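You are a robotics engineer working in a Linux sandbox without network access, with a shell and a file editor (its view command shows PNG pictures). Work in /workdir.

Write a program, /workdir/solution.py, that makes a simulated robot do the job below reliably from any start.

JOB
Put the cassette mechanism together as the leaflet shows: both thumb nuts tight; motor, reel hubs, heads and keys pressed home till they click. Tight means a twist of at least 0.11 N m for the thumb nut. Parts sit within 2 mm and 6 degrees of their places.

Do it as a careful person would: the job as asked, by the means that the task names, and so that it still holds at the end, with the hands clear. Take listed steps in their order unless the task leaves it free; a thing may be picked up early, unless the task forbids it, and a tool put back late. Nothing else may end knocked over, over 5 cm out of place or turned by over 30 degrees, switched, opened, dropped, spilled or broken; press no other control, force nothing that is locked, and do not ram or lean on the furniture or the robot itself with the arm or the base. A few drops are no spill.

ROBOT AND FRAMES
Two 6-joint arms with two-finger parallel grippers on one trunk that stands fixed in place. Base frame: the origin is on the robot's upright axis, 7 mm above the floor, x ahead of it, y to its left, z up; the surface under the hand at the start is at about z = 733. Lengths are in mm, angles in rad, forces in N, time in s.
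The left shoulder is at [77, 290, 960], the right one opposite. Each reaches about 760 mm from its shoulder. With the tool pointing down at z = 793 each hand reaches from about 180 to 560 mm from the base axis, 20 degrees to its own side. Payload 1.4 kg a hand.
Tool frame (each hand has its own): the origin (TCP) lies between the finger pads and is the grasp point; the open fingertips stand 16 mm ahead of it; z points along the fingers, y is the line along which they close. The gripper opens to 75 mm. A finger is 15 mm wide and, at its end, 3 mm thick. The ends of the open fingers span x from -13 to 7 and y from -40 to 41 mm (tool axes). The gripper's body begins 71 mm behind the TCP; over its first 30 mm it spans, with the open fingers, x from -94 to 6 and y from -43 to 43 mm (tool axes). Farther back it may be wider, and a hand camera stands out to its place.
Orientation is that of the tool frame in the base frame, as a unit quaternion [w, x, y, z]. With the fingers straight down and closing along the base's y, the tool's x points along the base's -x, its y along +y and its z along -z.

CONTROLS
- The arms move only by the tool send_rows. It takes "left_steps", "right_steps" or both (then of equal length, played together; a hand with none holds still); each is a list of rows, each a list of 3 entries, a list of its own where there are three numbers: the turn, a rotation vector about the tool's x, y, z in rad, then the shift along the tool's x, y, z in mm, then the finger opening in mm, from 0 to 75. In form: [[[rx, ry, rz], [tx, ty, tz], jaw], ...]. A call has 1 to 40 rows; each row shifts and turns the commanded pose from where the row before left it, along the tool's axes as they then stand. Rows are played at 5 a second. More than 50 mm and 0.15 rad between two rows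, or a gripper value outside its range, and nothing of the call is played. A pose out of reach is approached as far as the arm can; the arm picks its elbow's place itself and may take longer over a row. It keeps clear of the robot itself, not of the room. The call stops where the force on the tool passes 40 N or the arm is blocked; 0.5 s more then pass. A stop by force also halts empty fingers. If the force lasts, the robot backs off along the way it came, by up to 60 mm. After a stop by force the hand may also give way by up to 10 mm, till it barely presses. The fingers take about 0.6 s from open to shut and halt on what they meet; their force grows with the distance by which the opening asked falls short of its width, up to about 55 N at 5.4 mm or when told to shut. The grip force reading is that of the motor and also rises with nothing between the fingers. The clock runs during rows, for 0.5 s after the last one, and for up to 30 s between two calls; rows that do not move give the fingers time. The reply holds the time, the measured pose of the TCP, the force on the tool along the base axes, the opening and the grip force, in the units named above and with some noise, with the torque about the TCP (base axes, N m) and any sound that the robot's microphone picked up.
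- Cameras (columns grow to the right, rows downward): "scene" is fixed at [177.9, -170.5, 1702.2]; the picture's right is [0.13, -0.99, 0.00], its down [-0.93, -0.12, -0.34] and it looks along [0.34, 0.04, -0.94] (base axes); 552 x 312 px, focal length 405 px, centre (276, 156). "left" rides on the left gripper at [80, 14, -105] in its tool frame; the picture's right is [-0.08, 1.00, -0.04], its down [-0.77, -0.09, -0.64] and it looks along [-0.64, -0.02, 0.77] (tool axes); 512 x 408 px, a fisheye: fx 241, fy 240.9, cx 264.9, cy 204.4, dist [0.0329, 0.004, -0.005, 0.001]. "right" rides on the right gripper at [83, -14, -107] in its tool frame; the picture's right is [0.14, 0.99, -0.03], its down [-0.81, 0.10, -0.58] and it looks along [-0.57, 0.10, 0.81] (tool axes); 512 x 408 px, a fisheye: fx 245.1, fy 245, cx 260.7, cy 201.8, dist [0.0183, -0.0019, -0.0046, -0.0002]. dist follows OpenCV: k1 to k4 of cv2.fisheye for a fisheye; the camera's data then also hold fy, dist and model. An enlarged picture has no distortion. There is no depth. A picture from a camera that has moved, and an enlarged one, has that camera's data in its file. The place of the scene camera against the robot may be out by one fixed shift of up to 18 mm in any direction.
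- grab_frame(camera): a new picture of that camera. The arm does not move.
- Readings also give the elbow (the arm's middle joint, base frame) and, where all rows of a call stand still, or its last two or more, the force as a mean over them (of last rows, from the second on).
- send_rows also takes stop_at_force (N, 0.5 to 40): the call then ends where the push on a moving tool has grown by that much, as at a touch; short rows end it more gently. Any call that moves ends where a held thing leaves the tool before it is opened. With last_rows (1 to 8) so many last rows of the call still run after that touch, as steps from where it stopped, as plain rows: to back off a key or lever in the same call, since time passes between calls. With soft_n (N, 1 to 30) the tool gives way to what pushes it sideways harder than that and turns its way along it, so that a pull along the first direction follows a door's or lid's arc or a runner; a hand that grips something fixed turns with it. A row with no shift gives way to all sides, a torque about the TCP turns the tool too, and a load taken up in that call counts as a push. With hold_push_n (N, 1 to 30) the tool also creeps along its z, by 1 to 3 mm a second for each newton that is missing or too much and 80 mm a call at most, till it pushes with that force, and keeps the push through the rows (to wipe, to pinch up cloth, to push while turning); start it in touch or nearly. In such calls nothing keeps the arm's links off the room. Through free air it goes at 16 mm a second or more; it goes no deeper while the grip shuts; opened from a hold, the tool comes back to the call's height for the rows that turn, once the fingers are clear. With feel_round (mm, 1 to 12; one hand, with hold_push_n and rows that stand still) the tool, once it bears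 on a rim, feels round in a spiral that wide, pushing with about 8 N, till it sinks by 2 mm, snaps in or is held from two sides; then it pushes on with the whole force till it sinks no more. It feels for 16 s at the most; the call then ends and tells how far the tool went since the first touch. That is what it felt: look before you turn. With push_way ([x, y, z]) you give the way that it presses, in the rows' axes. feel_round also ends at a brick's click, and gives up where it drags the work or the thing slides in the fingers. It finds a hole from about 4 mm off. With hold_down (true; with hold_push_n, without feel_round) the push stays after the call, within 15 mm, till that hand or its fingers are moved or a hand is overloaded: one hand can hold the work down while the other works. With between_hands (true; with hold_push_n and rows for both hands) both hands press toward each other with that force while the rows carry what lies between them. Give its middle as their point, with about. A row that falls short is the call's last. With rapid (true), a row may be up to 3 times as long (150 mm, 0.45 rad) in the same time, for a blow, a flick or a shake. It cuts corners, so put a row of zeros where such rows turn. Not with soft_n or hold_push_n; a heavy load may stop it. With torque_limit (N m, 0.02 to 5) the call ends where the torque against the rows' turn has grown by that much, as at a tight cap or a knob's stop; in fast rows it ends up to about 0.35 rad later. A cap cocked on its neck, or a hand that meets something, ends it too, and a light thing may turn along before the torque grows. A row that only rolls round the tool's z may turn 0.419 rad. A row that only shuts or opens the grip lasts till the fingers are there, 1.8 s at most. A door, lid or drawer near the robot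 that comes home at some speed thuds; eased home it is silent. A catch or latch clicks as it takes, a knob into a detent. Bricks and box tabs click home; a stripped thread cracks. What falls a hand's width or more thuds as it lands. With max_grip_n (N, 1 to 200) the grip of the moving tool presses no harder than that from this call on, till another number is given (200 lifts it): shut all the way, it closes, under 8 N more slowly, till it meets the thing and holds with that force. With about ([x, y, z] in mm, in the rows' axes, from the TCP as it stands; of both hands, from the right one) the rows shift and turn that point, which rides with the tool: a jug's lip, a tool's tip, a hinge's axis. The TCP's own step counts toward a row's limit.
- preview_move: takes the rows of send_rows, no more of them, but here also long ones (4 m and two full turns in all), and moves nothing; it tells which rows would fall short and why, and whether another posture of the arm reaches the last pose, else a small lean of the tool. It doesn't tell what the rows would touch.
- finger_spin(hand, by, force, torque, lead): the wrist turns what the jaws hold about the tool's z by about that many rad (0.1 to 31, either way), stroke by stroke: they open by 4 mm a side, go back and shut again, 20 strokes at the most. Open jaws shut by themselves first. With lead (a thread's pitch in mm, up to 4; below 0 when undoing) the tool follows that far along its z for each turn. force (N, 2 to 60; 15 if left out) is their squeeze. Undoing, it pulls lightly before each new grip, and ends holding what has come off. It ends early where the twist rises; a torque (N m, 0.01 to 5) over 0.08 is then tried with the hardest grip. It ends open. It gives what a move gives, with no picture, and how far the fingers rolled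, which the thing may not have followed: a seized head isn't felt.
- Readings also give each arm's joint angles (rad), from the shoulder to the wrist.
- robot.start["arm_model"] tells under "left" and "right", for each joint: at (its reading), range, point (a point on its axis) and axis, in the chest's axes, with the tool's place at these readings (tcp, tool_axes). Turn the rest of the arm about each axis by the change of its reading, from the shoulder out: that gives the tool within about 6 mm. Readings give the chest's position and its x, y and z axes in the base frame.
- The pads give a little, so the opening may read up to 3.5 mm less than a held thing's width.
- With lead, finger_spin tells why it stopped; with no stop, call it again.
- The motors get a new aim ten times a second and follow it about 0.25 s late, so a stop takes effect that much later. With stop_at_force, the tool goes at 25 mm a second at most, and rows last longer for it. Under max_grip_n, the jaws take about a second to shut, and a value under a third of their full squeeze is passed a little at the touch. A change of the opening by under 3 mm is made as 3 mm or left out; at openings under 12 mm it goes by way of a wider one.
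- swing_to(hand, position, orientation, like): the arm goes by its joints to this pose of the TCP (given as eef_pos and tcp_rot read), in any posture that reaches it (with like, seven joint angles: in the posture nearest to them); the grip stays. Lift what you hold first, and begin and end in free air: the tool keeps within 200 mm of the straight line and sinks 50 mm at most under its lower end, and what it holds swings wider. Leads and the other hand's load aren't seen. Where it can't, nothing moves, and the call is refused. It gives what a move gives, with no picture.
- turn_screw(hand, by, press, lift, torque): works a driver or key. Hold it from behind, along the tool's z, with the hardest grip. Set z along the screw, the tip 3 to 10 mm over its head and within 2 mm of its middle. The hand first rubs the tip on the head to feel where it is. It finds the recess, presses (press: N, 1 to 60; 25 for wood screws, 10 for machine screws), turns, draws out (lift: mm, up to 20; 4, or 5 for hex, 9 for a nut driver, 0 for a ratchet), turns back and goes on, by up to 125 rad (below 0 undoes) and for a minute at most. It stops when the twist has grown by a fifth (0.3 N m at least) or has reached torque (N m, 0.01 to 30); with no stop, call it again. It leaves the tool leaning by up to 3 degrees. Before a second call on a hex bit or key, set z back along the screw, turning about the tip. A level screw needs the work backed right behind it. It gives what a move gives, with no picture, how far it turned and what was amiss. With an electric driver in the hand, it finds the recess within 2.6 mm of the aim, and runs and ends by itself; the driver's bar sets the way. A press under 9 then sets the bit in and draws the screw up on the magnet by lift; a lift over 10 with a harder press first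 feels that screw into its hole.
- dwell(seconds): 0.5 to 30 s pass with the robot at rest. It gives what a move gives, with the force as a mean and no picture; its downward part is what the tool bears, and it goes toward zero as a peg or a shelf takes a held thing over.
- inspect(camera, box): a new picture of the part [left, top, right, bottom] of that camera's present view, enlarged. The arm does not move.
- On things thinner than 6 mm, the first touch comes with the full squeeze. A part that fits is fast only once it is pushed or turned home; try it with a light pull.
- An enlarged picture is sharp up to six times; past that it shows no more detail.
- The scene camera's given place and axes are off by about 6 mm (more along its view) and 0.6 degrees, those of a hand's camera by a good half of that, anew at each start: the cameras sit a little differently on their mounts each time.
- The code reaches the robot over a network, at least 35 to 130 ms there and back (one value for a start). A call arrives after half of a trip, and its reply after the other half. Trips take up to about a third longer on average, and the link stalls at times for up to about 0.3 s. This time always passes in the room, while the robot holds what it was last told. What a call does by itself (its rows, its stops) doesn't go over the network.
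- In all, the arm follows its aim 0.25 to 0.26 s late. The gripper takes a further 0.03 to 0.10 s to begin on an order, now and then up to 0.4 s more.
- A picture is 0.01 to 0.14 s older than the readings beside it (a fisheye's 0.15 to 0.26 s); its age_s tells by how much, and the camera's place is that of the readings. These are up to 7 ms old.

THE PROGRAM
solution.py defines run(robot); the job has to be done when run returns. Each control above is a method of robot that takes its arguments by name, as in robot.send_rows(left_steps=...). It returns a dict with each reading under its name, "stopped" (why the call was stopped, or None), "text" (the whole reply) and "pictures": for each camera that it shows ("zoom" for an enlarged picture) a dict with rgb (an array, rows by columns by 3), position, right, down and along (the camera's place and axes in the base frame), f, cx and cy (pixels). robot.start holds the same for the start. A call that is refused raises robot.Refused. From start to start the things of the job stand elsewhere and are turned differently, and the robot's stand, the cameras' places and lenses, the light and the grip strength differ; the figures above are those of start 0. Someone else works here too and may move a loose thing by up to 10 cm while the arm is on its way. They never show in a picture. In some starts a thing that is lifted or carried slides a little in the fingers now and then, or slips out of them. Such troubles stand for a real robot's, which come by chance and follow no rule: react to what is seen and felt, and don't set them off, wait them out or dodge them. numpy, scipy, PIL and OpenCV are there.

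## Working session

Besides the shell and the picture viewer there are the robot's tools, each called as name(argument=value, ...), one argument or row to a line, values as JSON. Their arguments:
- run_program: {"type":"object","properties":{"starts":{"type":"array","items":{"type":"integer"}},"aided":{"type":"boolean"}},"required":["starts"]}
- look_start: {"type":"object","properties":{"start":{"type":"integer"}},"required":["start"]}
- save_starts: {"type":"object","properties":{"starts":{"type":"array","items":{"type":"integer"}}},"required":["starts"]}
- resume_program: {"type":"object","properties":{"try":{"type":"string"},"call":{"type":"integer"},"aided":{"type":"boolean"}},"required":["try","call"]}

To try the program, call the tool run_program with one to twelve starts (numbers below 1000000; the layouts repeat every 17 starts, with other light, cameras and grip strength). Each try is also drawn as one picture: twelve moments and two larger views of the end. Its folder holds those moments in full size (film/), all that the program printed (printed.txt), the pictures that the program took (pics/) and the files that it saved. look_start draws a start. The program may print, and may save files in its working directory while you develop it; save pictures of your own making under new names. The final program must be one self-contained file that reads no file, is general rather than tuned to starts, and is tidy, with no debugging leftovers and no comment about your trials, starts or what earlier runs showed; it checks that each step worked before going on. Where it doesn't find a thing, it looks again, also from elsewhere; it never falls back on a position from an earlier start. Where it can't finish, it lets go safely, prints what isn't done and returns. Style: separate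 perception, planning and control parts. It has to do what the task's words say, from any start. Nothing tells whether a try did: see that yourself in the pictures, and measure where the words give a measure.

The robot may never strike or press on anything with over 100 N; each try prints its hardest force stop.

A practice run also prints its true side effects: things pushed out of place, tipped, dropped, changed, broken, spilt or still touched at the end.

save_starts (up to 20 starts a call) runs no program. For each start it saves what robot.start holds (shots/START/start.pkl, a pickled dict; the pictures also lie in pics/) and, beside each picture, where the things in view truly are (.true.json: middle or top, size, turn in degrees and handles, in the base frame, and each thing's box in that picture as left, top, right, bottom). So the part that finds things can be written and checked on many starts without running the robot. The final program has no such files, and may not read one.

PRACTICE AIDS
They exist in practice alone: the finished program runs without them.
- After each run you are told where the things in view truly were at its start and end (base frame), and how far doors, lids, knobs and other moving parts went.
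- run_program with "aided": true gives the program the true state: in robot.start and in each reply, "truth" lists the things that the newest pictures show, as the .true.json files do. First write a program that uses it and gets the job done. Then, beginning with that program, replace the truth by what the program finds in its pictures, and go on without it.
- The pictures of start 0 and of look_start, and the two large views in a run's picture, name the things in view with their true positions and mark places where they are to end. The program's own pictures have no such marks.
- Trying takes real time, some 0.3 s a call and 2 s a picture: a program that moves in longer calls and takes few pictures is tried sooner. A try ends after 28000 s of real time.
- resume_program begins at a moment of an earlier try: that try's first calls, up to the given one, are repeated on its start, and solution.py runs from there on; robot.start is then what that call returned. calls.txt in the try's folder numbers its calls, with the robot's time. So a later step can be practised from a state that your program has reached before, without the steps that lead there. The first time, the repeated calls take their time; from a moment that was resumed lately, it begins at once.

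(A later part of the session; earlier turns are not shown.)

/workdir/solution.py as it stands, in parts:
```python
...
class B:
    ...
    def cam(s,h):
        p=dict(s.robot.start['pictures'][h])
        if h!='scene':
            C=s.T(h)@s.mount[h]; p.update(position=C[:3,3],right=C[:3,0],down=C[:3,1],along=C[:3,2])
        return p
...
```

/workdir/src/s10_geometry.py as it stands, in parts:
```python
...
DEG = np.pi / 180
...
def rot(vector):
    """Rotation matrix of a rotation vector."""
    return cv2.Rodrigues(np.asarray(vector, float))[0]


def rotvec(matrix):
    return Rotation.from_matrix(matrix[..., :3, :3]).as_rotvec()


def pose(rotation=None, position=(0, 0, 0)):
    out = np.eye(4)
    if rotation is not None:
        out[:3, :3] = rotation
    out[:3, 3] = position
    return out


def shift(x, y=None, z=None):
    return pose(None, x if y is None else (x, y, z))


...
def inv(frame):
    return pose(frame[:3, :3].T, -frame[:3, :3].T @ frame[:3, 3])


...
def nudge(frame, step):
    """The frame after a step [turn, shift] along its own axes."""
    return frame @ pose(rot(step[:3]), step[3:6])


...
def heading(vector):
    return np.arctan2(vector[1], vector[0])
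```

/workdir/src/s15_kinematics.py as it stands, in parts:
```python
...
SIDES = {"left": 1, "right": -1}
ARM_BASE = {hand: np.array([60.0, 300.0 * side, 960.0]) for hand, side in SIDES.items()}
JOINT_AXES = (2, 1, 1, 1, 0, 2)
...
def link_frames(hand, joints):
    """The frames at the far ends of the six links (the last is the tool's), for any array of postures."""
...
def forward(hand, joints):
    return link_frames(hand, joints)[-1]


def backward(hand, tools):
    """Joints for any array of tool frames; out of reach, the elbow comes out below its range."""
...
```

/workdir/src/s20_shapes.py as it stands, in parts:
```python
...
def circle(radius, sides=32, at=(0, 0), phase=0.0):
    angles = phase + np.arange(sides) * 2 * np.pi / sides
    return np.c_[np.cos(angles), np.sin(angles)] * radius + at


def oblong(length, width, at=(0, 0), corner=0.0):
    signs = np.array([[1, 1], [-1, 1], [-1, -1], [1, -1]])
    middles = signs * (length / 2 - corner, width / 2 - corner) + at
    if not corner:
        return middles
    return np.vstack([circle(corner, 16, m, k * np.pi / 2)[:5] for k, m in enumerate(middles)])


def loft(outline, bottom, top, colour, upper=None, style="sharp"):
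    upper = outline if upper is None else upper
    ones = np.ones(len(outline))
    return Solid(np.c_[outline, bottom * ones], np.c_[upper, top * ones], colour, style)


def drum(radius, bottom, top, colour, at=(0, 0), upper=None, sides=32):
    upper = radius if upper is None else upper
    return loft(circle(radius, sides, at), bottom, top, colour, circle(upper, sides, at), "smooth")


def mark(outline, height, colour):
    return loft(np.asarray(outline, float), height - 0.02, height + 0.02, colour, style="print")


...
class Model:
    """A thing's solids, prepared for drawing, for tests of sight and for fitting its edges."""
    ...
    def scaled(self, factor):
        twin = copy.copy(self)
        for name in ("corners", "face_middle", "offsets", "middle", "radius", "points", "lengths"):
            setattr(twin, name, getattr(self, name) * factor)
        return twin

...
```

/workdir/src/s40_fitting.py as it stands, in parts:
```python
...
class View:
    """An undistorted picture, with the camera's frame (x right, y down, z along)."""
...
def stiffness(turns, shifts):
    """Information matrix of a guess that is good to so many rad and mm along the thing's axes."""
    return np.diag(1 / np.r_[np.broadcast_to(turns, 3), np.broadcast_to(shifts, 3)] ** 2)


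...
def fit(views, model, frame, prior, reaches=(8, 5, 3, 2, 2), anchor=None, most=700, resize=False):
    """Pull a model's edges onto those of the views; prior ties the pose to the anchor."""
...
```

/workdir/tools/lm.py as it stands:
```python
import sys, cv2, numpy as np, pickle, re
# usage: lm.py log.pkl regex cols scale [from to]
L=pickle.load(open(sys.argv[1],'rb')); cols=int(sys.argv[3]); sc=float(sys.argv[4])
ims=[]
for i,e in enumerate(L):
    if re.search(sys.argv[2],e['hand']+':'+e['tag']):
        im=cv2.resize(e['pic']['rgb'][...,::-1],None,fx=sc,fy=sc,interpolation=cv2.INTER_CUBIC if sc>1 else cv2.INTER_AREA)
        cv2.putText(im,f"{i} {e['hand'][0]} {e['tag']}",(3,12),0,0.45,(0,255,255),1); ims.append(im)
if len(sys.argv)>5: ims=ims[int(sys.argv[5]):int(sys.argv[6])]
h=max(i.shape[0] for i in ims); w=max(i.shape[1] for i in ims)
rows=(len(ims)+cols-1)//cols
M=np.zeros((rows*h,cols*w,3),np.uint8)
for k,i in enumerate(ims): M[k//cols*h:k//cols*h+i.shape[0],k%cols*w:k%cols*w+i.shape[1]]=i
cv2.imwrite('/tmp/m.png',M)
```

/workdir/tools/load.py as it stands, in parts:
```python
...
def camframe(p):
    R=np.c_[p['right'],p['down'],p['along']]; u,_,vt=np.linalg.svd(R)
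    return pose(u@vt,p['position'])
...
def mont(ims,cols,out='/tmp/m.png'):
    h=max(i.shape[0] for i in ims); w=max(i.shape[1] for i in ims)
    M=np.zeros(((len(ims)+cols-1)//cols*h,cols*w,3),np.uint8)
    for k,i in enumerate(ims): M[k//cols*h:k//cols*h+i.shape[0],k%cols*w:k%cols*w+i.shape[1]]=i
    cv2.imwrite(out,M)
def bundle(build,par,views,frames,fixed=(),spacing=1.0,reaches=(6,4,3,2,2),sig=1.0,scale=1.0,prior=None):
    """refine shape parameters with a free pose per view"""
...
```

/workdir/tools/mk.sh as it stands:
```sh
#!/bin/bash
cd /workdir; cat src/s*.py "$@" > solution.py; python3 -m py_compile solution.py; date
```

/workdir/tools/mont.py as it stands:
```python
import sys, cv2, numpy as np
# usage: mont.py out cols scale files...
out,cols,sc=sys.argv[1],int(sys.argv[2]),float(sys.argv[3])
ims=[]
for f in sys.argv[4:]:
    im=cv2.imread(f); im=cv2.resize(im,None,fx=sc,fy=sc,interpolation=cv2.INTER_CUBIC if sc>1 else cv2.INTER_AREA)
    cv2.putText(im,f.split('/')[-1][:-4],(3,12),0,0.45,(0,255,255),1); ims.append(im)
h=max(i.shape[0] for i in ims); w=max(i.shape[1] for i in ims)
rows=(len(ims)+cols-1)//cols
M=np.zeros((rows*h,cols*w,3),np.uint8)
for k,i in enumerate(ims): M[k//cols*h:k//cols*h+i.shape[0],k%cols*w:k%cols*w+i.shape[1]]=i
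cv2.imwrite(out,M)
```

```bash
cd /workdir
ls src exp tools; tail -5 solution.py
```

```text
exp:
chassis_ba.py
e1.py
e2.py
e3.py
lib0.py
lib1.py

src:
s10_geometry.py
s15_kinematics.py
s20_shapes.py
s30_things.py
s40_fitting.py

tools:
lm.py
load.py
mk.sh
mont.py
            if joint_room(backward(h,T))<.06 or min(T[2,3],cam[2],body[2])<840 or min(cam[0],body[0],T[0,3])<290: continue
            b.go(h,T); b.zoom(h,C,125,'chassis'); n+=1
            if n>=26: break
        b.go(h,home[h])
    b.save()
```

run_program(
  starts=[0,8,9,12,16],
  aided=true,
)

```text
start 0: the program ran to its end; ended at 175 s after 142 calls; force stops 0; side effects: none; picture: runs/008_start0/film.png
truly, at the start (base frame, mm): flywheel middle [533.0, 22.0, 748.0], turned -99.0 degrees; idler gear middle [393.0, -320.0, 748.0], turned -163.0 degrees; cam gear middle [615.0, 214.0, 748.0], turned -29.0 degrees; reel gear middle [399.0, 223.0, 748.0], turned -168.0 degrees; reel gear middle [608.0, 130.0, 748.0], turned -8.0 degrees; deck plate middle [415.0, 109.0, 755.0], turned 91.0 degrees; pinch roller middle [493.0, -437.0, 747.0], turned -122.0 degrees; drive motor middle [344.0, 61.0, 750.0], turned -54.0 degrees; thumb nut middle [428.0, -25.0, 747.0], turned 99.0 degrees; thumb nut middle [398.0, -389.0, 747.0], turned 2.0 degrees; reel hub middle [473.0, -471.0, 740.0], turned -107.0 degrees; play head middle [624.0, -77.0, 747.0], turned -178.0 degrees; erase head middle [588.0, -223.0, 746.0], turned -142.0 degrees; record key cap middle [387.0, -249.0, 748.0], turned 7.0 degrees; wind key cap middle [502.0, -300.0, 748.0], turned -79.0 degrees; play key cap middle [348.0, -42.0, 740.0], turned 159.0 degrees
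truly, at the end (base frame, mm): flywheel middle [533.0, 22.0, 748.0], turned -99.0 degrees; idler gear middle [393.0, -320.0, 748.0], turned -163.0 degrees; cam gear middle [615.0, 214.0, 748.0], turned -29.0 degrees; reel gear middle [399.0, 223.0, 748.0], turned -168.0 degrees; reel gear middle [608.0, 130.0, 748.0], turned -8.0 degrees; deck plate middle [415.0, 109.0, 755.0], turned 91.0 degrees; pinch roller middle [493.0, -437.0, 747.0], turned -122.0 degrees; drive motor middle [344.0, 61.0, 750.0], turned -54.0 degrees; thumb nut middle [428.0, -25.0, 747.0], turned 99.0 degrees; reel hub middle [659.0, -117.0, 739.0], turned -130.0 degrees; thumb nut middle [398.0, -389.0, 747.0], turned 2.0 degrees; reel hub middle [473.0, -471.0, 740.0], turned -107.0 degrees; play head middle [624.0, -77.0, 747.0], turned -178.0 degrees; erase head middle [588.0, -223.0, 746.0], turned -142.0 degrees; record key cap middle [387.0, -249.0, 748.0], turned 7.0 degrees; wind key cap middle [502.0, -300.0, 748.0], turned -79.0 degrees
511.8142419225809 -93.16114799387469 7

start 8: the program ran to its end; ended at 201 s after 142 calls; force stops 0; side effects: none; picture: runs/008_start8/film.png
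truly, at the start (base frame, mm): flywheel middle [611.0, -2.0, 755.0], turned -129.0 degrees; idler gear middle [416.0, -450.0, 755.0], turned 130.0 degrees; cam gear middle [600.0, 210.0, 755.0], turned -63.0 degrees; reel gear middle [477.0, 38.0, 755.0], turned -78.0 degrees; reel gear middle [607.0, 139.0, 755.0], turned 150.0 degrees; deck plate middle [424.0, 136.0, 763.0], turned -101.0 degrees; pinch roller middle [338.0, -154.0, 754.0], turned -111.0 degrees; drive motor middle [358.0, 189.0, 758.0], turned 48.0 degrees; thumb nut middle [523.0, 57.0, 754.0], turned 96.0 degrees; reel hub middle [393.0, -105.0, 756.0], turned -71.0 degrees; thumb nut middle [418.0, 12.0, 754.0], turned 107.0 degrees; reel hub middle [480.0, -486.0, 747.0], turned 101.0 degrees; play head middle [563.0, -316.0, 754.0], turned 157.0 degrees; erase head middle [401.0, -273.0, 753.0], turned -160.0 degrees; record key cap middle [502.0, -390.0, 755.0], turned -177.0 degrees; wind key cap middle [494.0, -324.0, 755.0], turned -88.0 degrees
truly, at the end (base frame, mm): flywheel middle [611.0, -2.0, 755.0], turned -129.0 degrees; idler gear middle [416.0, -450.0, 755.0], turned 130.0 degrees; cam gear middle [600.0, 210.0, 755.0], turned -63.0 degrees; reel gear middle [477.0, 38.0, 755.0], turned -78.0 degrees; reel gear middle [607.0, 139.0, 755.0], turned 150.0 degrees; deck plate middle [424.0, 136.0, 763.0], turned -101.0 degrees; pinch roller middle [338.0, -154.0, 754.0], turned -111.0 degrees; drive motor middle [358.0, 189.0, 758.0], turned 48.0 degrees; thumb nut middle [523.0, 57.0, 754.0], turned 96.0 degrees; reel hub middle [393.0, -105.0, 756.0], turned -71.0 degrees; thumb nut middle [418.0, 12.0, 754.0], turned 107.0 degrees; reel hub middle [480.0, -486.0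, 747.0], turned 101.0 degrees; play head middle [563.0, -316.0, 754.0], turned 157.0 degrees; erase head middle [401.0, -273.0, 753.0], turned -160.0 degrees; record key cap middle [502.0, -390.0, 755.0], turned -177.0 degrees; wind key cap middle [494.0, -324.0, 755.0], turned -88.0 degrees
501.9927532771758 -153.693700608251 -15

start 9: the program ran to its end; ended at 179 s after 142 calls; force stops 0; side effects: none; picture: runs/008_start9/film.png
truly, at the start (base frame, mm): flywheel middle [365.0, 261.0, 748.0], turned 91.0 degrees; idler gear middle [308.0, -5.0, 748.0], turned -72.0 degrees; cam gear middle [461.0, 278.0, 748.0], turned 144.0 degrees; reel gear middle [174.0, 424.0, 740.0], turned -119.0 degrees; reel gear middle [322.0, 338.0, 748.0], turned -39.0 degrees; deck plate middle [260.0, 298.0, 756.0], turned -83.0 degrees; pinch roller middle [569.0, -256.0, 739.0], turned -100.0 degrees; drive motor middle [184.0, 320.0, 747.0], turned -66.0 degrees; thumb nut middle [305.0, 28.0, 748.0], turned -112.0 degrees; reel hub middle [297.0, -192.0, 749.0], turned 139.0 degrees; thumb nut middle [424.0, 266.0, 748.0], turned -4.0 degrees; reel hub middle [326.0, -228.0, 749.0], turned -107.0 degrees; play head middle [288.0, -84.0, 748.0], turned -65.0 degrees; erase head middle [348.0, -282.0, 738.0], turned 146.0 degrees; record key cap middle [235.0, -67.0, 745.0], turned 19.0 degrees; play key cap middle [276.0, 173.0, 749.0], turned 87.0 degrees
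truly, at the end (base frame, mm): flywheel middle [365.0, 261.0, 748.0], turned 91.0 degrees; idler gear middle [308.0, -5.0, 748.0], turned -72.0 degrees; cam gear middle [461.0, 278.0, 748.0], turned 144.0 degrees; reel gear middle [174.0, 424.0, 740.0], turned -119.0 degrees; reel gear middle [322.0, 338.0, 748.0], turned -39.0 degrees; deck plate middle [260.0, 298.0, 756.0], turned -83.0 degrees; drive motor middle [184.0, 320.0, 747.0], turned -66.0 degrees; thumb nut middle [305.0, 28.0, 748.0], turned -112.0 degrees; reel hub middle [297.0, -192.0, 749.0], turned 139.0 degrees; thumb nut middle [424.0, 266.0, 748.0], turned -4.0 degrees; reel hub middle [326.0, -228.0, 749.0], turned -107.0 degrees; play head middle [288.0, -84.0, 748.0], turned -65.0 degrees; erase head middle [348.0, -282.0, 738.0], turned 146.0 degrees; record key cap middle [235.0, -67.0, 745.0], turned 19.0 degrees; play key cap middle [276.0, 173.0, 749.0], turned 87.0 degrees; wind key cap middle [353.0, -148.0, 749.0], turned -12.0 degrees
378.26029656100604 91.94245455982355 7

start 12: the program ran to its end; ended at 178 s after 142 calls; force stops 0; side effects: none; picture: runs/008_start12/film.png
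truly, at the start (base frame, mm): flywheel middle [263.0, -13.0, 758.0], turned 39.0 degrees; idler gear middle [280.0, -84.0, 758.0], turned -42.0 degrees; cam gear middle [524.0, 163.0, 758.0], turned -130.0 degrees; reel gear middle [522.0, 102.0, 758.0], turned -143.0 degrees; reel gear middle [438.0, 227.0, 749.0], turned -44.0 degrees; deck plate middle [324.0, 87.0, 765.0], turned 85.0 degrees; drive motor middle [261.0, -208.0, 765.0], turned 81.0 degrees; thumb nut middle [489.0, -3.0, 757.0], turned 175.0 degrees; reel hub middle [460.0, -320.0, 758.0], turned -19.0 degrees; thumb nut middle [473.0, -508.0, 749.0], turned 65.0 degrees; reel hub middle [513.0, -401.0, 750.0], turned -56.0 degrees; play head middle [253.0, -493.0, 749.0], turned -167.0 degrees; erase head middle [290.0, -489.0, 748.0], turned -168.0 degrees; record key cap middle [308.0, -161.0, 758.0], turned 66.0 degrees; wind key cap middle [499.0, -322.0, 758.0], turned 161.0 degrees; play key cap middle [285.0, -277.0, 758.0], turned 156.0 degrees
truly, at the end (base frame, mm): flywheel middle [263.0, -13.0, 758.0], turned 39.0 degrees; idler gear middle [280.0, -84.0, 758.0], turned -42.0 degrees; cam gear middle [524.0, 163.0, 758.0], turned -130.0 degrees; reel gear middle [522.0, 102.0, 758.0], turned -143.0 degrees; reel gear middle [438.0, 227.0, 749.0], turned -44.0 degrees; deck plate middle [324.0, 87.0, 765.0], turned 85.0 degrees; pinch roller middle [533.0, -239.0, 748.0], turned -125.0 degrees; drive motor middle [261.0, -208.0, 765.0], turned 81.0 degrees; thumb nut middle [489.0, -3.0, 757.0], turned 175.0 degrees; reel hub middle [460.0, -320.0, 758.0], turned -19.0 degrees; thumb nut middle [473.0, -508.0, 749.0], turned 65.0 degrees; reel hub middle [513.0, -401.0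, 750.0], turned -56.0 degrees; play head middle [253.0, -493.0, 749.0], turned -167.0 degrees; erase head middle [290.0, -489.0, 748.0], turned -168.0 degrees; record key cap middle [308.0, -161.0, 758.0], turned 66.0 degrees; wind key cap middle [499.0, -322.0, 758.0], turned 161.0 degrees
417.70722775712375 -138.49973595956658 -3

start 16: the program ran to its end; ended at 189 s after 142 calls; force stops 0; side effects: none; picture: runs/008_start16/film.png
truly, at the start (base frame, mm): flywheel middle [442.0, -128.0, 746.0], turned -107.0 degrees; idler gear middle [564.0, 146.0, 746.0], turned 164.0 degrees; cam gear middle [394.0, 74.0, 746.0], turned 105.0 degrees; reel gear middle [324.0, 31.0, 746.0], turned -131.0 degrees; reel gear middle [422.0, 365.0, 746.0], turned 60.0 degrees; deck plate middle [310.0, 129.0, 754.0], turned 128.0 degrees; drive motor middle [438.0, -20.0, 754.0], turned -104.0 degrees; thumb nut middle [649.0, -303.0, 745.0], turned -98.0 degrees; thumb nut middle [644.0, -372.0, 736.0], turned -19.0 degrees; reel hub middle [557.0, -261.0, 747.0], turned 135.0 degrees; play head middle [333.0, 181.0, 745.0], turned 98.0 degrees; record key cap middle [726.0, -203.0, 746.0], turned 178.0 degrees; play key cap middle [747.0, -79.0, 746.0], turned 26.0 degrees; wind key cap middle [496.0, -157.0, 746.0], turned 108.0 degrees; stop key cap middle [532.0, -211.0, 746.0], turned 92.0 degrees; cassette parts board middle [522.0, 4.0, 740.0], turned -52.0 degrees
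truly, at the end (base frame, mm): flywheel middle [442.0, -128.0, 746.0], turned -107.0 degrees; idler gear middle [564.0, 146.0, 746.0], turned 164.0 degrees; cam gear middle [394.0, 74.0, 746.0], turned 105.0 degrees; reel gear middle [324.0, 31.0, 746.0], turned -131.0 degrees; reel gear middle [422.0, 365.0, 746.0], turned 60.0 degrees; deck plate middle [310.0, 129.0, 754.0], turned 128.0 degrees; pinch roller middle [693.0, 43.0, 736.0], turned 35.0 degrees; drive motor middle [438.0, -20.0, 754.0], turned -104.0 degrees; thumb nut middle [649.0, -303.0, 745.0], turned -98.0 degrees; reel hub middle [678.0, -5.0, 747.0], turned -179.0 degrees; thumb nut middle [644.0, -372.0, 736.0], turned -19.0 degrees; reel hub middle [557.0, -261.0, 747.0], turned 135.0 degrees; play head middle [333.0, 181.0, 745.0], turned 98.0 degrees; record key cap middle [726.0, -203.0, 746.0], turned 178.0 degrees; play key cap middle [747.0, -79.0, 746.0], turned 26.0 degrees; wind key cap middle [496.0, -157.0, 746.0], turned 108.0 degrees
536.6053647065155 12.227461063174133 39
```

```bash
cd /workdir && cat > exp/ch2.py <<'E'
exec(open('tools/load.py').read())
def pin(at,z0,h,r,tip,rt): return [drum(r,z0,h-tip,'steel',at,sides=16),drum(r,h-tip,h,'steel',at,rt,sides=16)]
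def build(W,D,ox,oy,T,bx,by,bl,bw,bh,bc,s1,s2,sy,sl,sw,kx,ky,kp,kw,kd,kh,tl,tw,th,tc,tt,r1,r2,ry,rh,pr,tip,rt,cx,cy,ch,ix,iy,fx,fy,px,py,ph,ax,ay,ex,ey,hr,hh,hp,sr,sh,mx,my,mo,mi,mh):
    S=[loft(oblong(W,D,(ox,oy)),-5,-T,'dark'),loft(oblong(bl,bw,(bx,by),bc),0,bh,'steel',style='smooth')]
    S+=[mark(oblong(sl,sw,(s,sy)),bh,'black') for s in (s1,s2)]
    for k in range(4):
        at=(kx+k*kp,ky); S+=[loft(oblong(kw,kd,at),0,kh,'steel'),loft(oblong(tl,tw,at),kh,th-tc,'steel'),loft(oblong(tl,tw,at),th-tc,th,'steel',oblong(tl-2*tt,tw-2*tt,at))]
    for at,z,h in (((r1,ry),0,rh),((r2,ry),0,rh),((cx,cy),0,ch),((ix,iy),0,ch),((fx,fy),0,ch),((px,py),bh,ph)): S+=pin(at,z,h,pr,tip,rt)
    for at in ((ax,ay),(ex,ey)): S+=[loft(circle(hr,6,at,hp),0,hh,'brass')]+pin(at,hh,sh,sr,1.2,1.2)
    S+=[drum(mo,0,mh,'dark',(mx,my),sides=48),mark(circle(mi,48,(mx,my)),mh,'dark')]
    return S
par=dict(W=177.81, D=129.99,ox=0,oy=0, T=0.8, bx=-18.39, by=-21.60, bl=78.32, bw=17.97, bh=7.53, bc=2.28, s1=-46.22, s2=-18.34, sy=-21.15, sl=7.65, sw=2.89, kx=-61.08, ky=-52.70,kp=26, kw=12.99, kd=13.01, kh=2.68, tl=7.32, tw=2.52, th=11.01, tc=1.5, tt=0.48, r1=-38.19, r2=1.28, ry=27.12, rh=25.33, pr=1.78, tip=1.5, rt=0.93, cx=-57.44, cy=2.51, ch=12.6, ix=26.39, iy=17.94, fx=55.86, fy=-1.11, px=9.51, py=-21.17, ph=18.74, ax=-70.44, ay=34.49, ex=27.99, ey=42.04, hr=4.21, hh=13.79, hp=-0.5236, sr=2.20, sh=24.15, mx=66.41, my=44.54, mo=16.4, mi=14.5, mh=6.34)
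if __name__=='__main__':
  out={}
  for st in (0,8,9,12,16):
    L=pickle.load(open(f'runs/008_start{st}/log.pkl','rb'))
    s={0:121,8:129,9:123,12:120,16:127}[st]/120; x,y,a=L[0]['board']
    z=[t for t in L[2]['truth'] if t['name']=='deck plate'][0]['foot_top_z'][0]-4
    T0=pose(rot([0,0,(a-90)*DEG]),[x,y,z]); m=Model(build(**par),2.0).scaled(s)
    V=[];F=[];I=[]; G={}; sup=[]
    for i,e in enumerate(L):
        if e['tag']!='chassis': continue
        v=View(e['pic'],camframe(e['pic'])); best=None; G0=G.get(e['hand'],T0)
        for dx,dy in sorted(itertools.product((0,-10,10,-20,20),repeat=2),key=lambda d:np.hypot(*d)):
            f=fit([v],m,G0@shift(dx,dy,0),stiffness(.04,15),(25,20,15,10,7,5,3,3,2),most=500)
            if best is None or f.support>best.support: best=f
            if best.support>.6: break
        sup.append(int(best.support*100))
        if best.support>.5: V.append(v);F.append(best.frame);I.append(i); G[e['hand']]=best.frame
    print(st,sorted(sup)[:6],F[0][:3,3],heading(F[0][:3,1])/DEG)
    p,F=bundle(build,par,V,F,fixed=('kp','kx','ky','hp','tip','tc'),spacing=1.5,reaches=(3,2,2,2),scale=s)
    out[st]=(p,I,F,s)
  pickle.dump(out,open('/tmp/ch2.pkl','wb'))
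E
python3 exp/ch2.py
cat > /tmp/a.py <<'E'
exec(open('tools/load.py').read())
ims=[]
for st in (0,8,9,12,16):
    L=pickle.load(open(f'runs/008_start{st}/log.pkl','rb'))
    ims+=[cv2.resize(e['pic']['rgb'][::-1,::-1,::-1],None,fx=1.25,fy=1.25) for e in L if e['tag']=='leaf' and e['hand']=='right']
mont(ims,3)
E
python3 /tmp/a.py
```

```text
0 [40, 63, 67, 68, 69, 69] [ 540.89 -113.85  750.39] 1.454182241041535
W=178.84, D=131.24, ox=0.34, oy=0.63, T=0.61, bx=-18.32, by=-21.51, bl=78.48, bw=18.12, bh=7.61, bc=2.50(±0.06), s1=-46.20, s2=-18.30, sy=-21.03, sl=7.81, sw=2.86, kw=13.17, kd=13.15, kh=2.92, tl=7.26, tw=2.51, th=10.60, tt=0.28, r1=-38.13, r2=1.43, ry=27.52, rh=25.17, pr=1.81, rt=1.13, cx=-57.45, cy=2.78, ch=12.49, ix=26.59, iy=18.29, fx=56.09, fy=-0.83, px=9.55, py=-21.02, ph=18.85(±0.09), ax=-70.48, ay=34.90, ex=28.19, ey=42.51, hr=4.22, hh=13.56, sr=2.16, sh=24.07, mx=66.97, my=45.94, mo=16.42, mi=14.08, mh=6.43
8 [35, 36, 37, 37, 37, 38] [ 494.07 -113.51  742.34] -11.226014244384213
W=178.36, D=130.11, ox=0.05, oy=0.47, T=0.43, bx=-18.32, by=-21.53, bl=78.19, bw=17.87, bh=7.54, bc=2.15, s1=-46.18, s2=-18.31, sy=-21.06, sl=7.79, sw=3.07, kw=12.95, kd=12.93, kh=2.80, tl=7.34, tw=2.50, th=10.72, tt=0.57, r1=-38.12, r2=1.41, ry=27.31, rh=25.39, pr=1.84, rt=0.91, cx=-57.42, cy=2.67, ch=12.67, ix=26.55, iy=18.04, fx=56.07, fy=-1.04, px=9.54, py=-21.11, ph=18.83(±0.08), ax=-70.41, ay=34.70, ex=28.15, ey=42.19, hr=4.21, hh=13.66, sr=2.17, sh=24.01, mx=66.90, my=45.58, mo=16.31, mi=14.42, mh=6.78
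9 [63, 65, 65, 68, 69, 69] [399.31  94.23 750.38] 6.588251752292099
W=178.33, D=130.62, ox=0.09, oy=0.72, T=0.49, bx=-18.30, by=-21.57, bl=78.31, bw=18.01, bh=7.56, bc=2.35, s1=-46.17, s2=-18.30, sy=-21.10, sl=7.72, sw=2.84, kw=13.15, kd=13.06, kh=2.72, tl=7.34, tw=2.57, th=10.58, tt=0.70, r1=-38.08, r2=1.42, ry=27.26, rh=25.36(±0.06), pr=1.83, rt=1.02, cx=-57.37, cy=2.61, ch=12.66, ix=26.52, iy=18.02, fx=56.00, fy=-1.01, px=9.58, py=-21.09, ph=19.49(±0.12), ax=-70.34, ay=34.73, ex=28.14, ey=42.22, hr=4.26, hh=13.69, sr=2.20, sh=23.98, mx=66.91, my=45.56, mo=16.29, mi=14.41, mh=6.46
12 [68, 68, 69, 71, 71, 72] [ 431.15 -139.03  767.13] -4.226710657595051
W=178.63, D=131.07, ox=0.25, oy=0.64, T=0.33, bx=-18.29, by=-21.51, bl=78.22, bw=17.84, bh=7.55, bc=2.14, s1=-46.16, s2=-18.28, sy=-21.05, sl=7.79, sw=3.08, kw=12.99, kd=12.94, kh=2.73, tl=7.33, tw=2.58, th=10.61, tt=0.71, r1=-38.08, r2=1.46, ry=27.38, rh=25.37, pr=1.86, rt=0.89, cx=-57.39, cy=2.71, ch=12.62, ix=26.62, iy=18.14, fx=56.12, fy=-0.96, px=9.53, py=-21.10, ph=18.81(±0.08), ax=-70.37, ay=34.78, ex=28.26, ey=42.32, hr=4.23, hh=13.76, sr=2.19, sh=24.07, mx=66.92, my=45.78, mo=16.33, mi=14.25, mh=6.65
16 [27, 62, 63, 63, 64, 65] [555.34  13.27 742.78] 39.110782687244246
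W=178.06, D=130.41, ox=0.16, oy=0.25, T=0.64, bx=-18.35, by=-21.61, bl=78.24, bw=17.91, bh=7.52, bc=2.24, s1=-46.21, s2=-18.33, sy=-21.13, sl=7.83, sw=2.96, kw=12.99, kd=12.99, kh=2.78, tl=7.28, tw=2.56, th=10.64, tt=0.44, r1=-38.13, r2=1.39, ry=27.18, rh=25.34, pr=1.84, rt=0.99, cx=-57.44, cy=2.57, ch=12.63, ix=26.53, iy=17.96, fx=56.04, fy=-1.10, px=9.56, py=-21.15, ph=18.83(±0.08), ax=-70.41, ay=34.49, ex=28.10, ey=42.07, hr=4.21, hh=13.73, sr=2.18, sh=24.04, mx=66.62, my=44.78, mo=15.68, mi=14.97, mh=6.24
```

View /tmp/m.png

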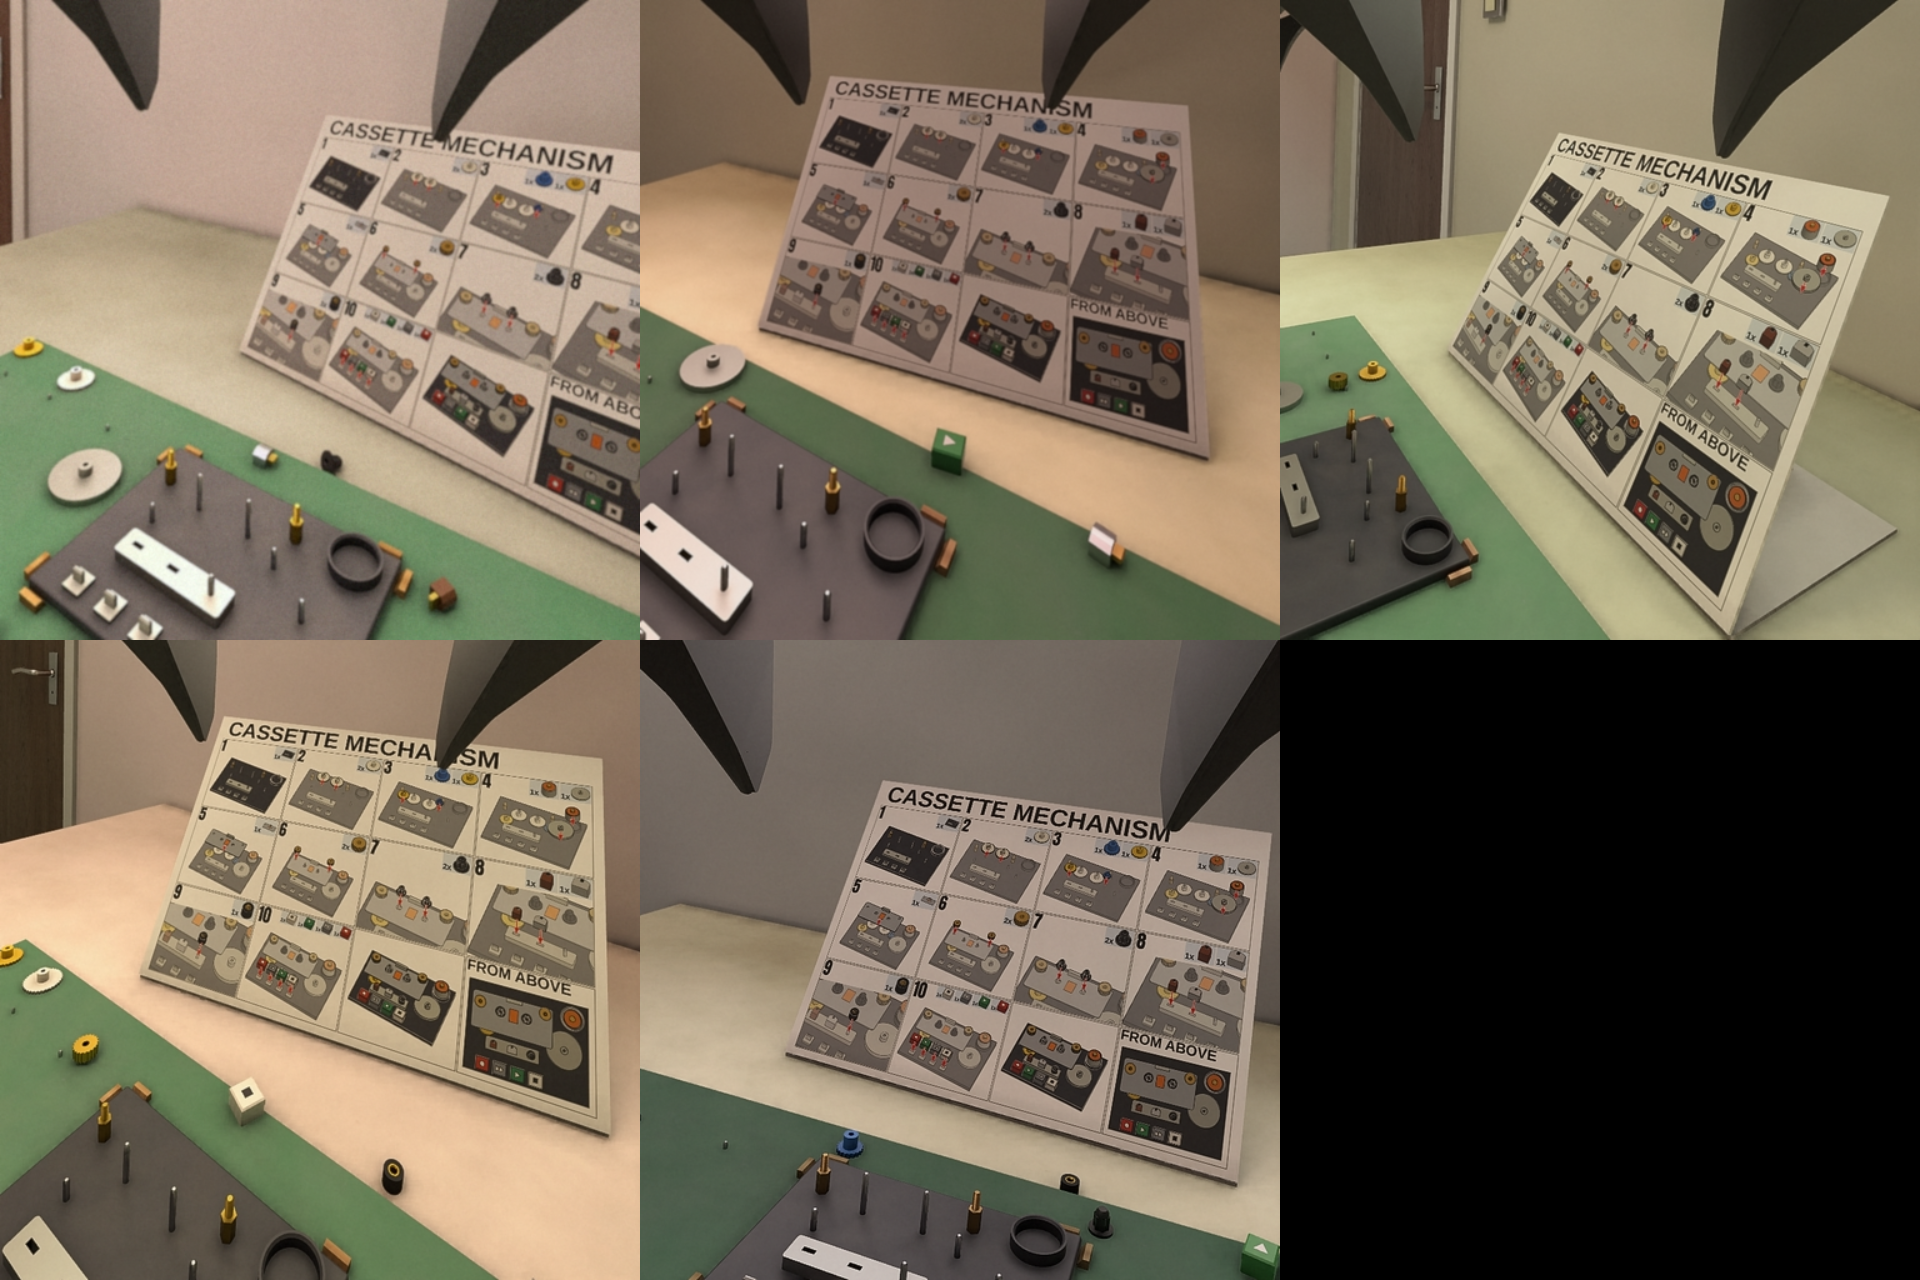

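```bash
cd /workdir
cat > exp/kin.py <<'E'
exec(open('tools/load.py').read())
out=pickle.load(open('/tmp/ch2.pkl','rb'))
def rd(r,h):
    q=r[h+'_tcp_rot']; return pose(Rotation.from_quat(list(q[1:])+[q[0]]).as_matrix(),r[h+'_eef_pos'])
def levers(h,J):
    F=link_frames(h,J); N=len(J)
    org=[np.tile(ARM_BASE[h],(N,1))]+[f[:,:3,3] for f in F[:5]]
    ax=[F[k][:,:3,JOINT_AXES[k]] for k in range(6)]
    hand=F[5][:,:3,3]+F[5][:,:3,:3]@np.array([-40,0,-105.])
    masses=[(1,(org[1]+org[2])/2,1.5),(2,(org[2]+org[3])/2,1.0),(3,(org[3]+org[4])/2,.45),(4,org[5],.4),(5,hand,.7)]
    tau=np.zeros((N,6))
    for k in range(6):
        for l,p,m in masses:
            if l>=k: tau[:,k]+=(np.cross(p-org[k],[0,0,-9.81e-3*m])*ax[k]).sum(1)
    return tau
for st,(p,I,F,s) in out.items():
    L=pickle.load(open(f'runs/008_start{st}/log.pkl','rb')); mount=L[0]['mount']
    D={}
    for h in SIDES:
        ii=[(i,f) for i,f in zip(I,F) if L[i]['hand']==h]
        J=np.array([backward(h,camframe(L[i]['pic'])@inv(mount[h])) for i,f in ii])
        Jc=np.array([backward(h,L[i]['cmd']) for i,f in ii])
        D[h]=(J,np.array([inv(camframe(L[i]['pic']))@f for i,f in ii]),levers(h,J),np.array([L[i]['last'] for i,f in ii]),Jc)
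    def res(x,use):
        C=nudge(F[1],x[:6]); o=[x[:2]*0+rotvec(C[:3,:3]@rot([0,0,-heading(C[:3,0])]))[:2]/.002]
        for k,h in enumerate(SIDES):
            y=x[7+30*k:37+30*k]; J,O,tau,last,_=D[h]
            Jt=J+y[:6]+y[12:18]*tau+y[18:24]*np.tanh(last/.02)+y[24:30]*np.tanh(tau/.05)
            cam=forward(h,Jt)@nudge(mount[h],y[6:12])
            P=np.linalg.inv(cam)@C; O=O.copy(); O[:,:3,3]*=1+x[6]
            E=np.linalg.inv(O)@P
            o.append(np.c_[rotvec(E)/.003,E[:,:3,3]/.5].ravel())
        pr=np.tile(np.r_[[.05]*6,[.01]*3,[4]*3,[.03 if 's' in use else 1e-7]*6,[.02 if 'b' in use else 1e-7]*6,[.02 if 'g' in use else 1e-7]*6],2)
        return np.r_[np.concatenate(o),x[7:]/pr]
    for use in ('','s','sb','sg','sbg'):
        r=least_squares(res,np.zeros(67),args=(use,),loss='soft_l1',x_scale=np.r_[[.01]*3,[3]*3,.01,np.tile(np.r_[[.01]*9,[3]*3,[.005]*18],2)])
        e=r.fun[2:-60].reshape(-1,6); print(st,use.ljust(3),'rms deg',np.median(abs(e[:,:3]),0)*1.48*.003/DEG,'mm',np.median(abs(e[:,3:]),0)*1.48*.5,'s',round(s*(1+r.x[6]),4))
    if st in (0,9,12):
      print(nudge(F[1],r.x[:6])[:3,3])
      for k,h in enumerate(SIDES):
        y=r.x[7+30*k:37+30*k]; print(' off',y[:6]/DEG,'cam',y[6:9]/DEG,y[9:12],'\n   sag',y[12:18]/DEG,'back',y[18:24]/DEG,'gback',y[24:]/DEG)
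        J,O,tau,last,Jc=D[h]; e=(J-Jc)/DEG; print('   lag',(e*np.sign(last)).mean(0),'mean',e.mean(0),'sd',(e*np.sign(last)).std(0))
E
python3 exp/kin.py
```

```text
0     rms deg [0.17 0.36 0.1 ] mm [0.72 0.73 0.55] s 1.0027
0 s   rms deg [0.12 0.21 0.16] mm [0.86 0.67 0.64] s 1.0015
0 sb  rms deg [0.11 0.17 0.09] mm [0.44 0.38 0.64] s 1.0022
0 sg  rms deg [0.15 0.17 0.13] mm [0.66 0.67 0.56] s 1.0019
0 sbg rms deg [0.13 0.14 0.09] mm [0.42 0.41 0.68] s 1.0026
[ 520.12 -112.42  742.34]
 off [ 0.2  -0.03  0.53  0.24  2.52  2.08] cam [-0.12  0.1   0.01] [3.18 0.16 3.86] 
   sag [-0.    0.05 -0.04 -0.27  1.37  0.01] back [-0.09 -0.02 -0.   -0.03 -0.05 -0.06] gback [ 0.   -0.    0.08  0.04  0.05  0.08]
   lag [-0.08 -0.45 -0.36 -0.25 -0.24 -0.26] mean [-0.01 -0.14  0.49 -0.21 -0.03  0.07] sd [0.12 0.45 0.76 0.39 0.16 0.18]
 off [-0.43 -0.1   0.58  2.11  1.14  4.95] cam [ 0.34 -0.15 -0.08] [ 2.27 -2.8   0.58] 
   sag [ 0.    0.06 -0.08  0.88  1.87  0.01] back [-0.11 -0.    0.05  0.03 -0.03 -0.05] gback [ 0.   -0.02  0.09 -0.39  0.15  0.05]
   lag [-0.1  -0.43 -0.33 -0.29 -0.24 -0.25] mean [ 0.06  0.03  0.19 -0.14  0.1   0.02] sd [0.12 0.24 0.42 0.35 0.16 0.15]
8     rms deg [0.19 0.24 0.12] mm [1.01 0.87 0.5 ] s 1.0721
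8 s   rms deg [0.18 0.23 0.14] mm [0.87 0.58 0.52] s 1.073
8 sb  rms deg [0.15 0.24 0.07] mm [0.46 0.41 0.47] s 1.0738
8 sg  rms deg [0.14 0.23 0.14] mm [0.85 0.61 0.56] s 1.0736
8 sbg rms deg [0.16 0.23 0.07] mm [0.35 0.39 0.49] s 1.074
9     rms deg [0.3  0.36 0.2 ] mm [0.94 0.8  0.53] s 1.0165
9 s   rms deg [0.21 0.22 0.21] mm [1.   0.69 0.32] s 1.0121
9 sb  rms deg [0.2  0.2  0.07] mm [0.51 0.39 0.35] s 1.0125
9 sg  rms deg [0.19 0.23 0.17] mm [0.74 0.4  0.3 ] s 1.0132
9 sbg rms deg [0.18 0.21 0.07] mm [0.35 0.31 0.37] s 1.0131
[387.48  93.16 744.65]
 off [ 1.14 -0.53  0.55  0.82  1.83  0.36] cam [0.23 0.28 0.05] [ 4.75 -1.73  2.02] 
   sag [ 0.    0.1  -0.    0.68  1.28  0.03] back [-0.1  -0.03  0.   -0.   -0.05 -0.06] gback [ 0.   -0.08  0.09  0.15  0.18  0.23]
   lag [-0.12 -0.26 -0.17 -0.21 -0.27 -0.23] mean [-0.02  0.06  0.1  -0.09 -0.01  0.01] sd [0.11 0.24 0.3  0.26 0.13 0.15]
 off [ 0.3  -0.84  0.34 -0.97 -1.24 -0.09] cam [ 0.11 -0.11 -0.03] [-0.6   1.6  -6.11] 
   sag [0.   0.09 0.14 0.3  1.09 0.01] back [-0.14 -0.03 -0.01 -0.02 -0.04 -0.03] gback [ 0.   -0.13  0.05  0.04  0.36  0.06]
   lag [-0.11 -0.29 -0.21 -0.22 -0.24 -0.23] mean [-0.04 -0.16  0.29 -0.03  0.04 -0.04] sd [0.14 0.31 0.58 0.32 0.14 0.19]
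12     rms deg [0.2  0.25 0.16] mm [0.84 0.79 0.63] s 0.9956
12 s   rms deg [0.19 0.23 0.18] mm [0.73 0.71 0.46] s 0.9956
12 sb  rms deg [0.16 0.2  0.1 ] mm [0.45 0.35 0.56] s 0.9954
12 sg  rms deg [0.16 0.23 0.16] mm [0.75 0.67 0.38] s 0.9963
12 sbg rms deg [0.16 0.2  0.11] mm [0.48 0.32 0.52] s 0.9958
[ 397.97 -145.24  754.82]
 off [-0.85  0.16 -0.39 -0.05  1.64  3.67] cam [-0.24  0.33  0.3 ] [ 2.04  0.94 -4.84] 
   sag [-0.    0.04  0.11  0.28  0.86  0.02] back [-0.11 -0.03 -0.01 -0.01 -0.02 -0.05] gback [-0.    0.03 -0.06 -0.01  0.1   0.22]
   lag [-0.14 -0.46 -0.3  -0.33 -0.28 -0.22] mean [ 0.07 -0.12  0.37 -0.19  0.07  0.03] sd [0.16 0.4  0.87 0.49 0.16 0.18]
 off [-1.26  0.5   0.17  3.5   0.52  1.18] cam [0.23 0.01 0.03] [ 0.67 -5.26  6.6 ] 
   sag [-0.    0.03 -0.08  0.66  1.02 -0.06] back [-0.16 -0.06 -0.01 -0.02 -0.04 -0.08] gback [ 0.    0.08  0.03  0.15  0.11 -0.59]
   lag [-0.07 -0.29 -0.17 -0.31 -0.31 -0.21] mean [ 0.04  0.01 -0.12  0.08 -0.02  0.15] sd [0.16 0.21 0.39 0.35 0.12 0.26]
16     rms deg [0.21 0.24 0.12] mm [0.7  0.79 0.59] s 1.0546
16 s   rms deg [0.17 0.19 0.14] mm [0.61 0.86 0.43] s 1.0531
16 sb  rms deg [0.17 0.16 0.09] mm [0.48 0.27 0.39] s 1.0535
16 sg  rms deg [0.17 0.16 0.11] mm [0.62 0.71 0.39] s 1.0535
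16 sbg rms deg [0.18 0.15 0.08] mm [0.45 0.26 0.37] s 1.0539
```

```bash
cd /workdir
cat > /tmp/a.py <<'E'
exec(open('tools/load.py').read())
L=pickle.load(open('runs/007_start4/log.pkl','rb'))
ims=[]
for i,c,h in [(44,(222,245),100),(39,(255,212),100),(47,(275,165),100),(49,(258,195),100),(100,(225,335),100),(101,(235,340),100),(102,(170,320),100),(36,(268,222),100),(41,(250,256),100),(54,(282,265),130),(53,(252,250),130),(103,(142,270),130),(94,(240,330),150),(82,(260,360),120),(79,(235,360),100),(88,(288,288),150),(91,(258,240),220),(93,(220,270),220),(77,(275,275),170),(58,(165,205),130)]:
    im=cv2.getRectSubPix(L[i]['pic']['rgb'][...,::-1].copy(),(2*h,2*h),c); im=cv2.resize(im,(380,380),interpolation=cv2.INTER_CUBIC)
    im=(255*(im/255.)**.65).astype(np.uint8); cv2.putText(im,str(i),(3,12),0,.45,(0,255,255)); ims.append(im)
mont(ims,5)
E
python3 /tmp/a.py
```

```text
(no output)
```

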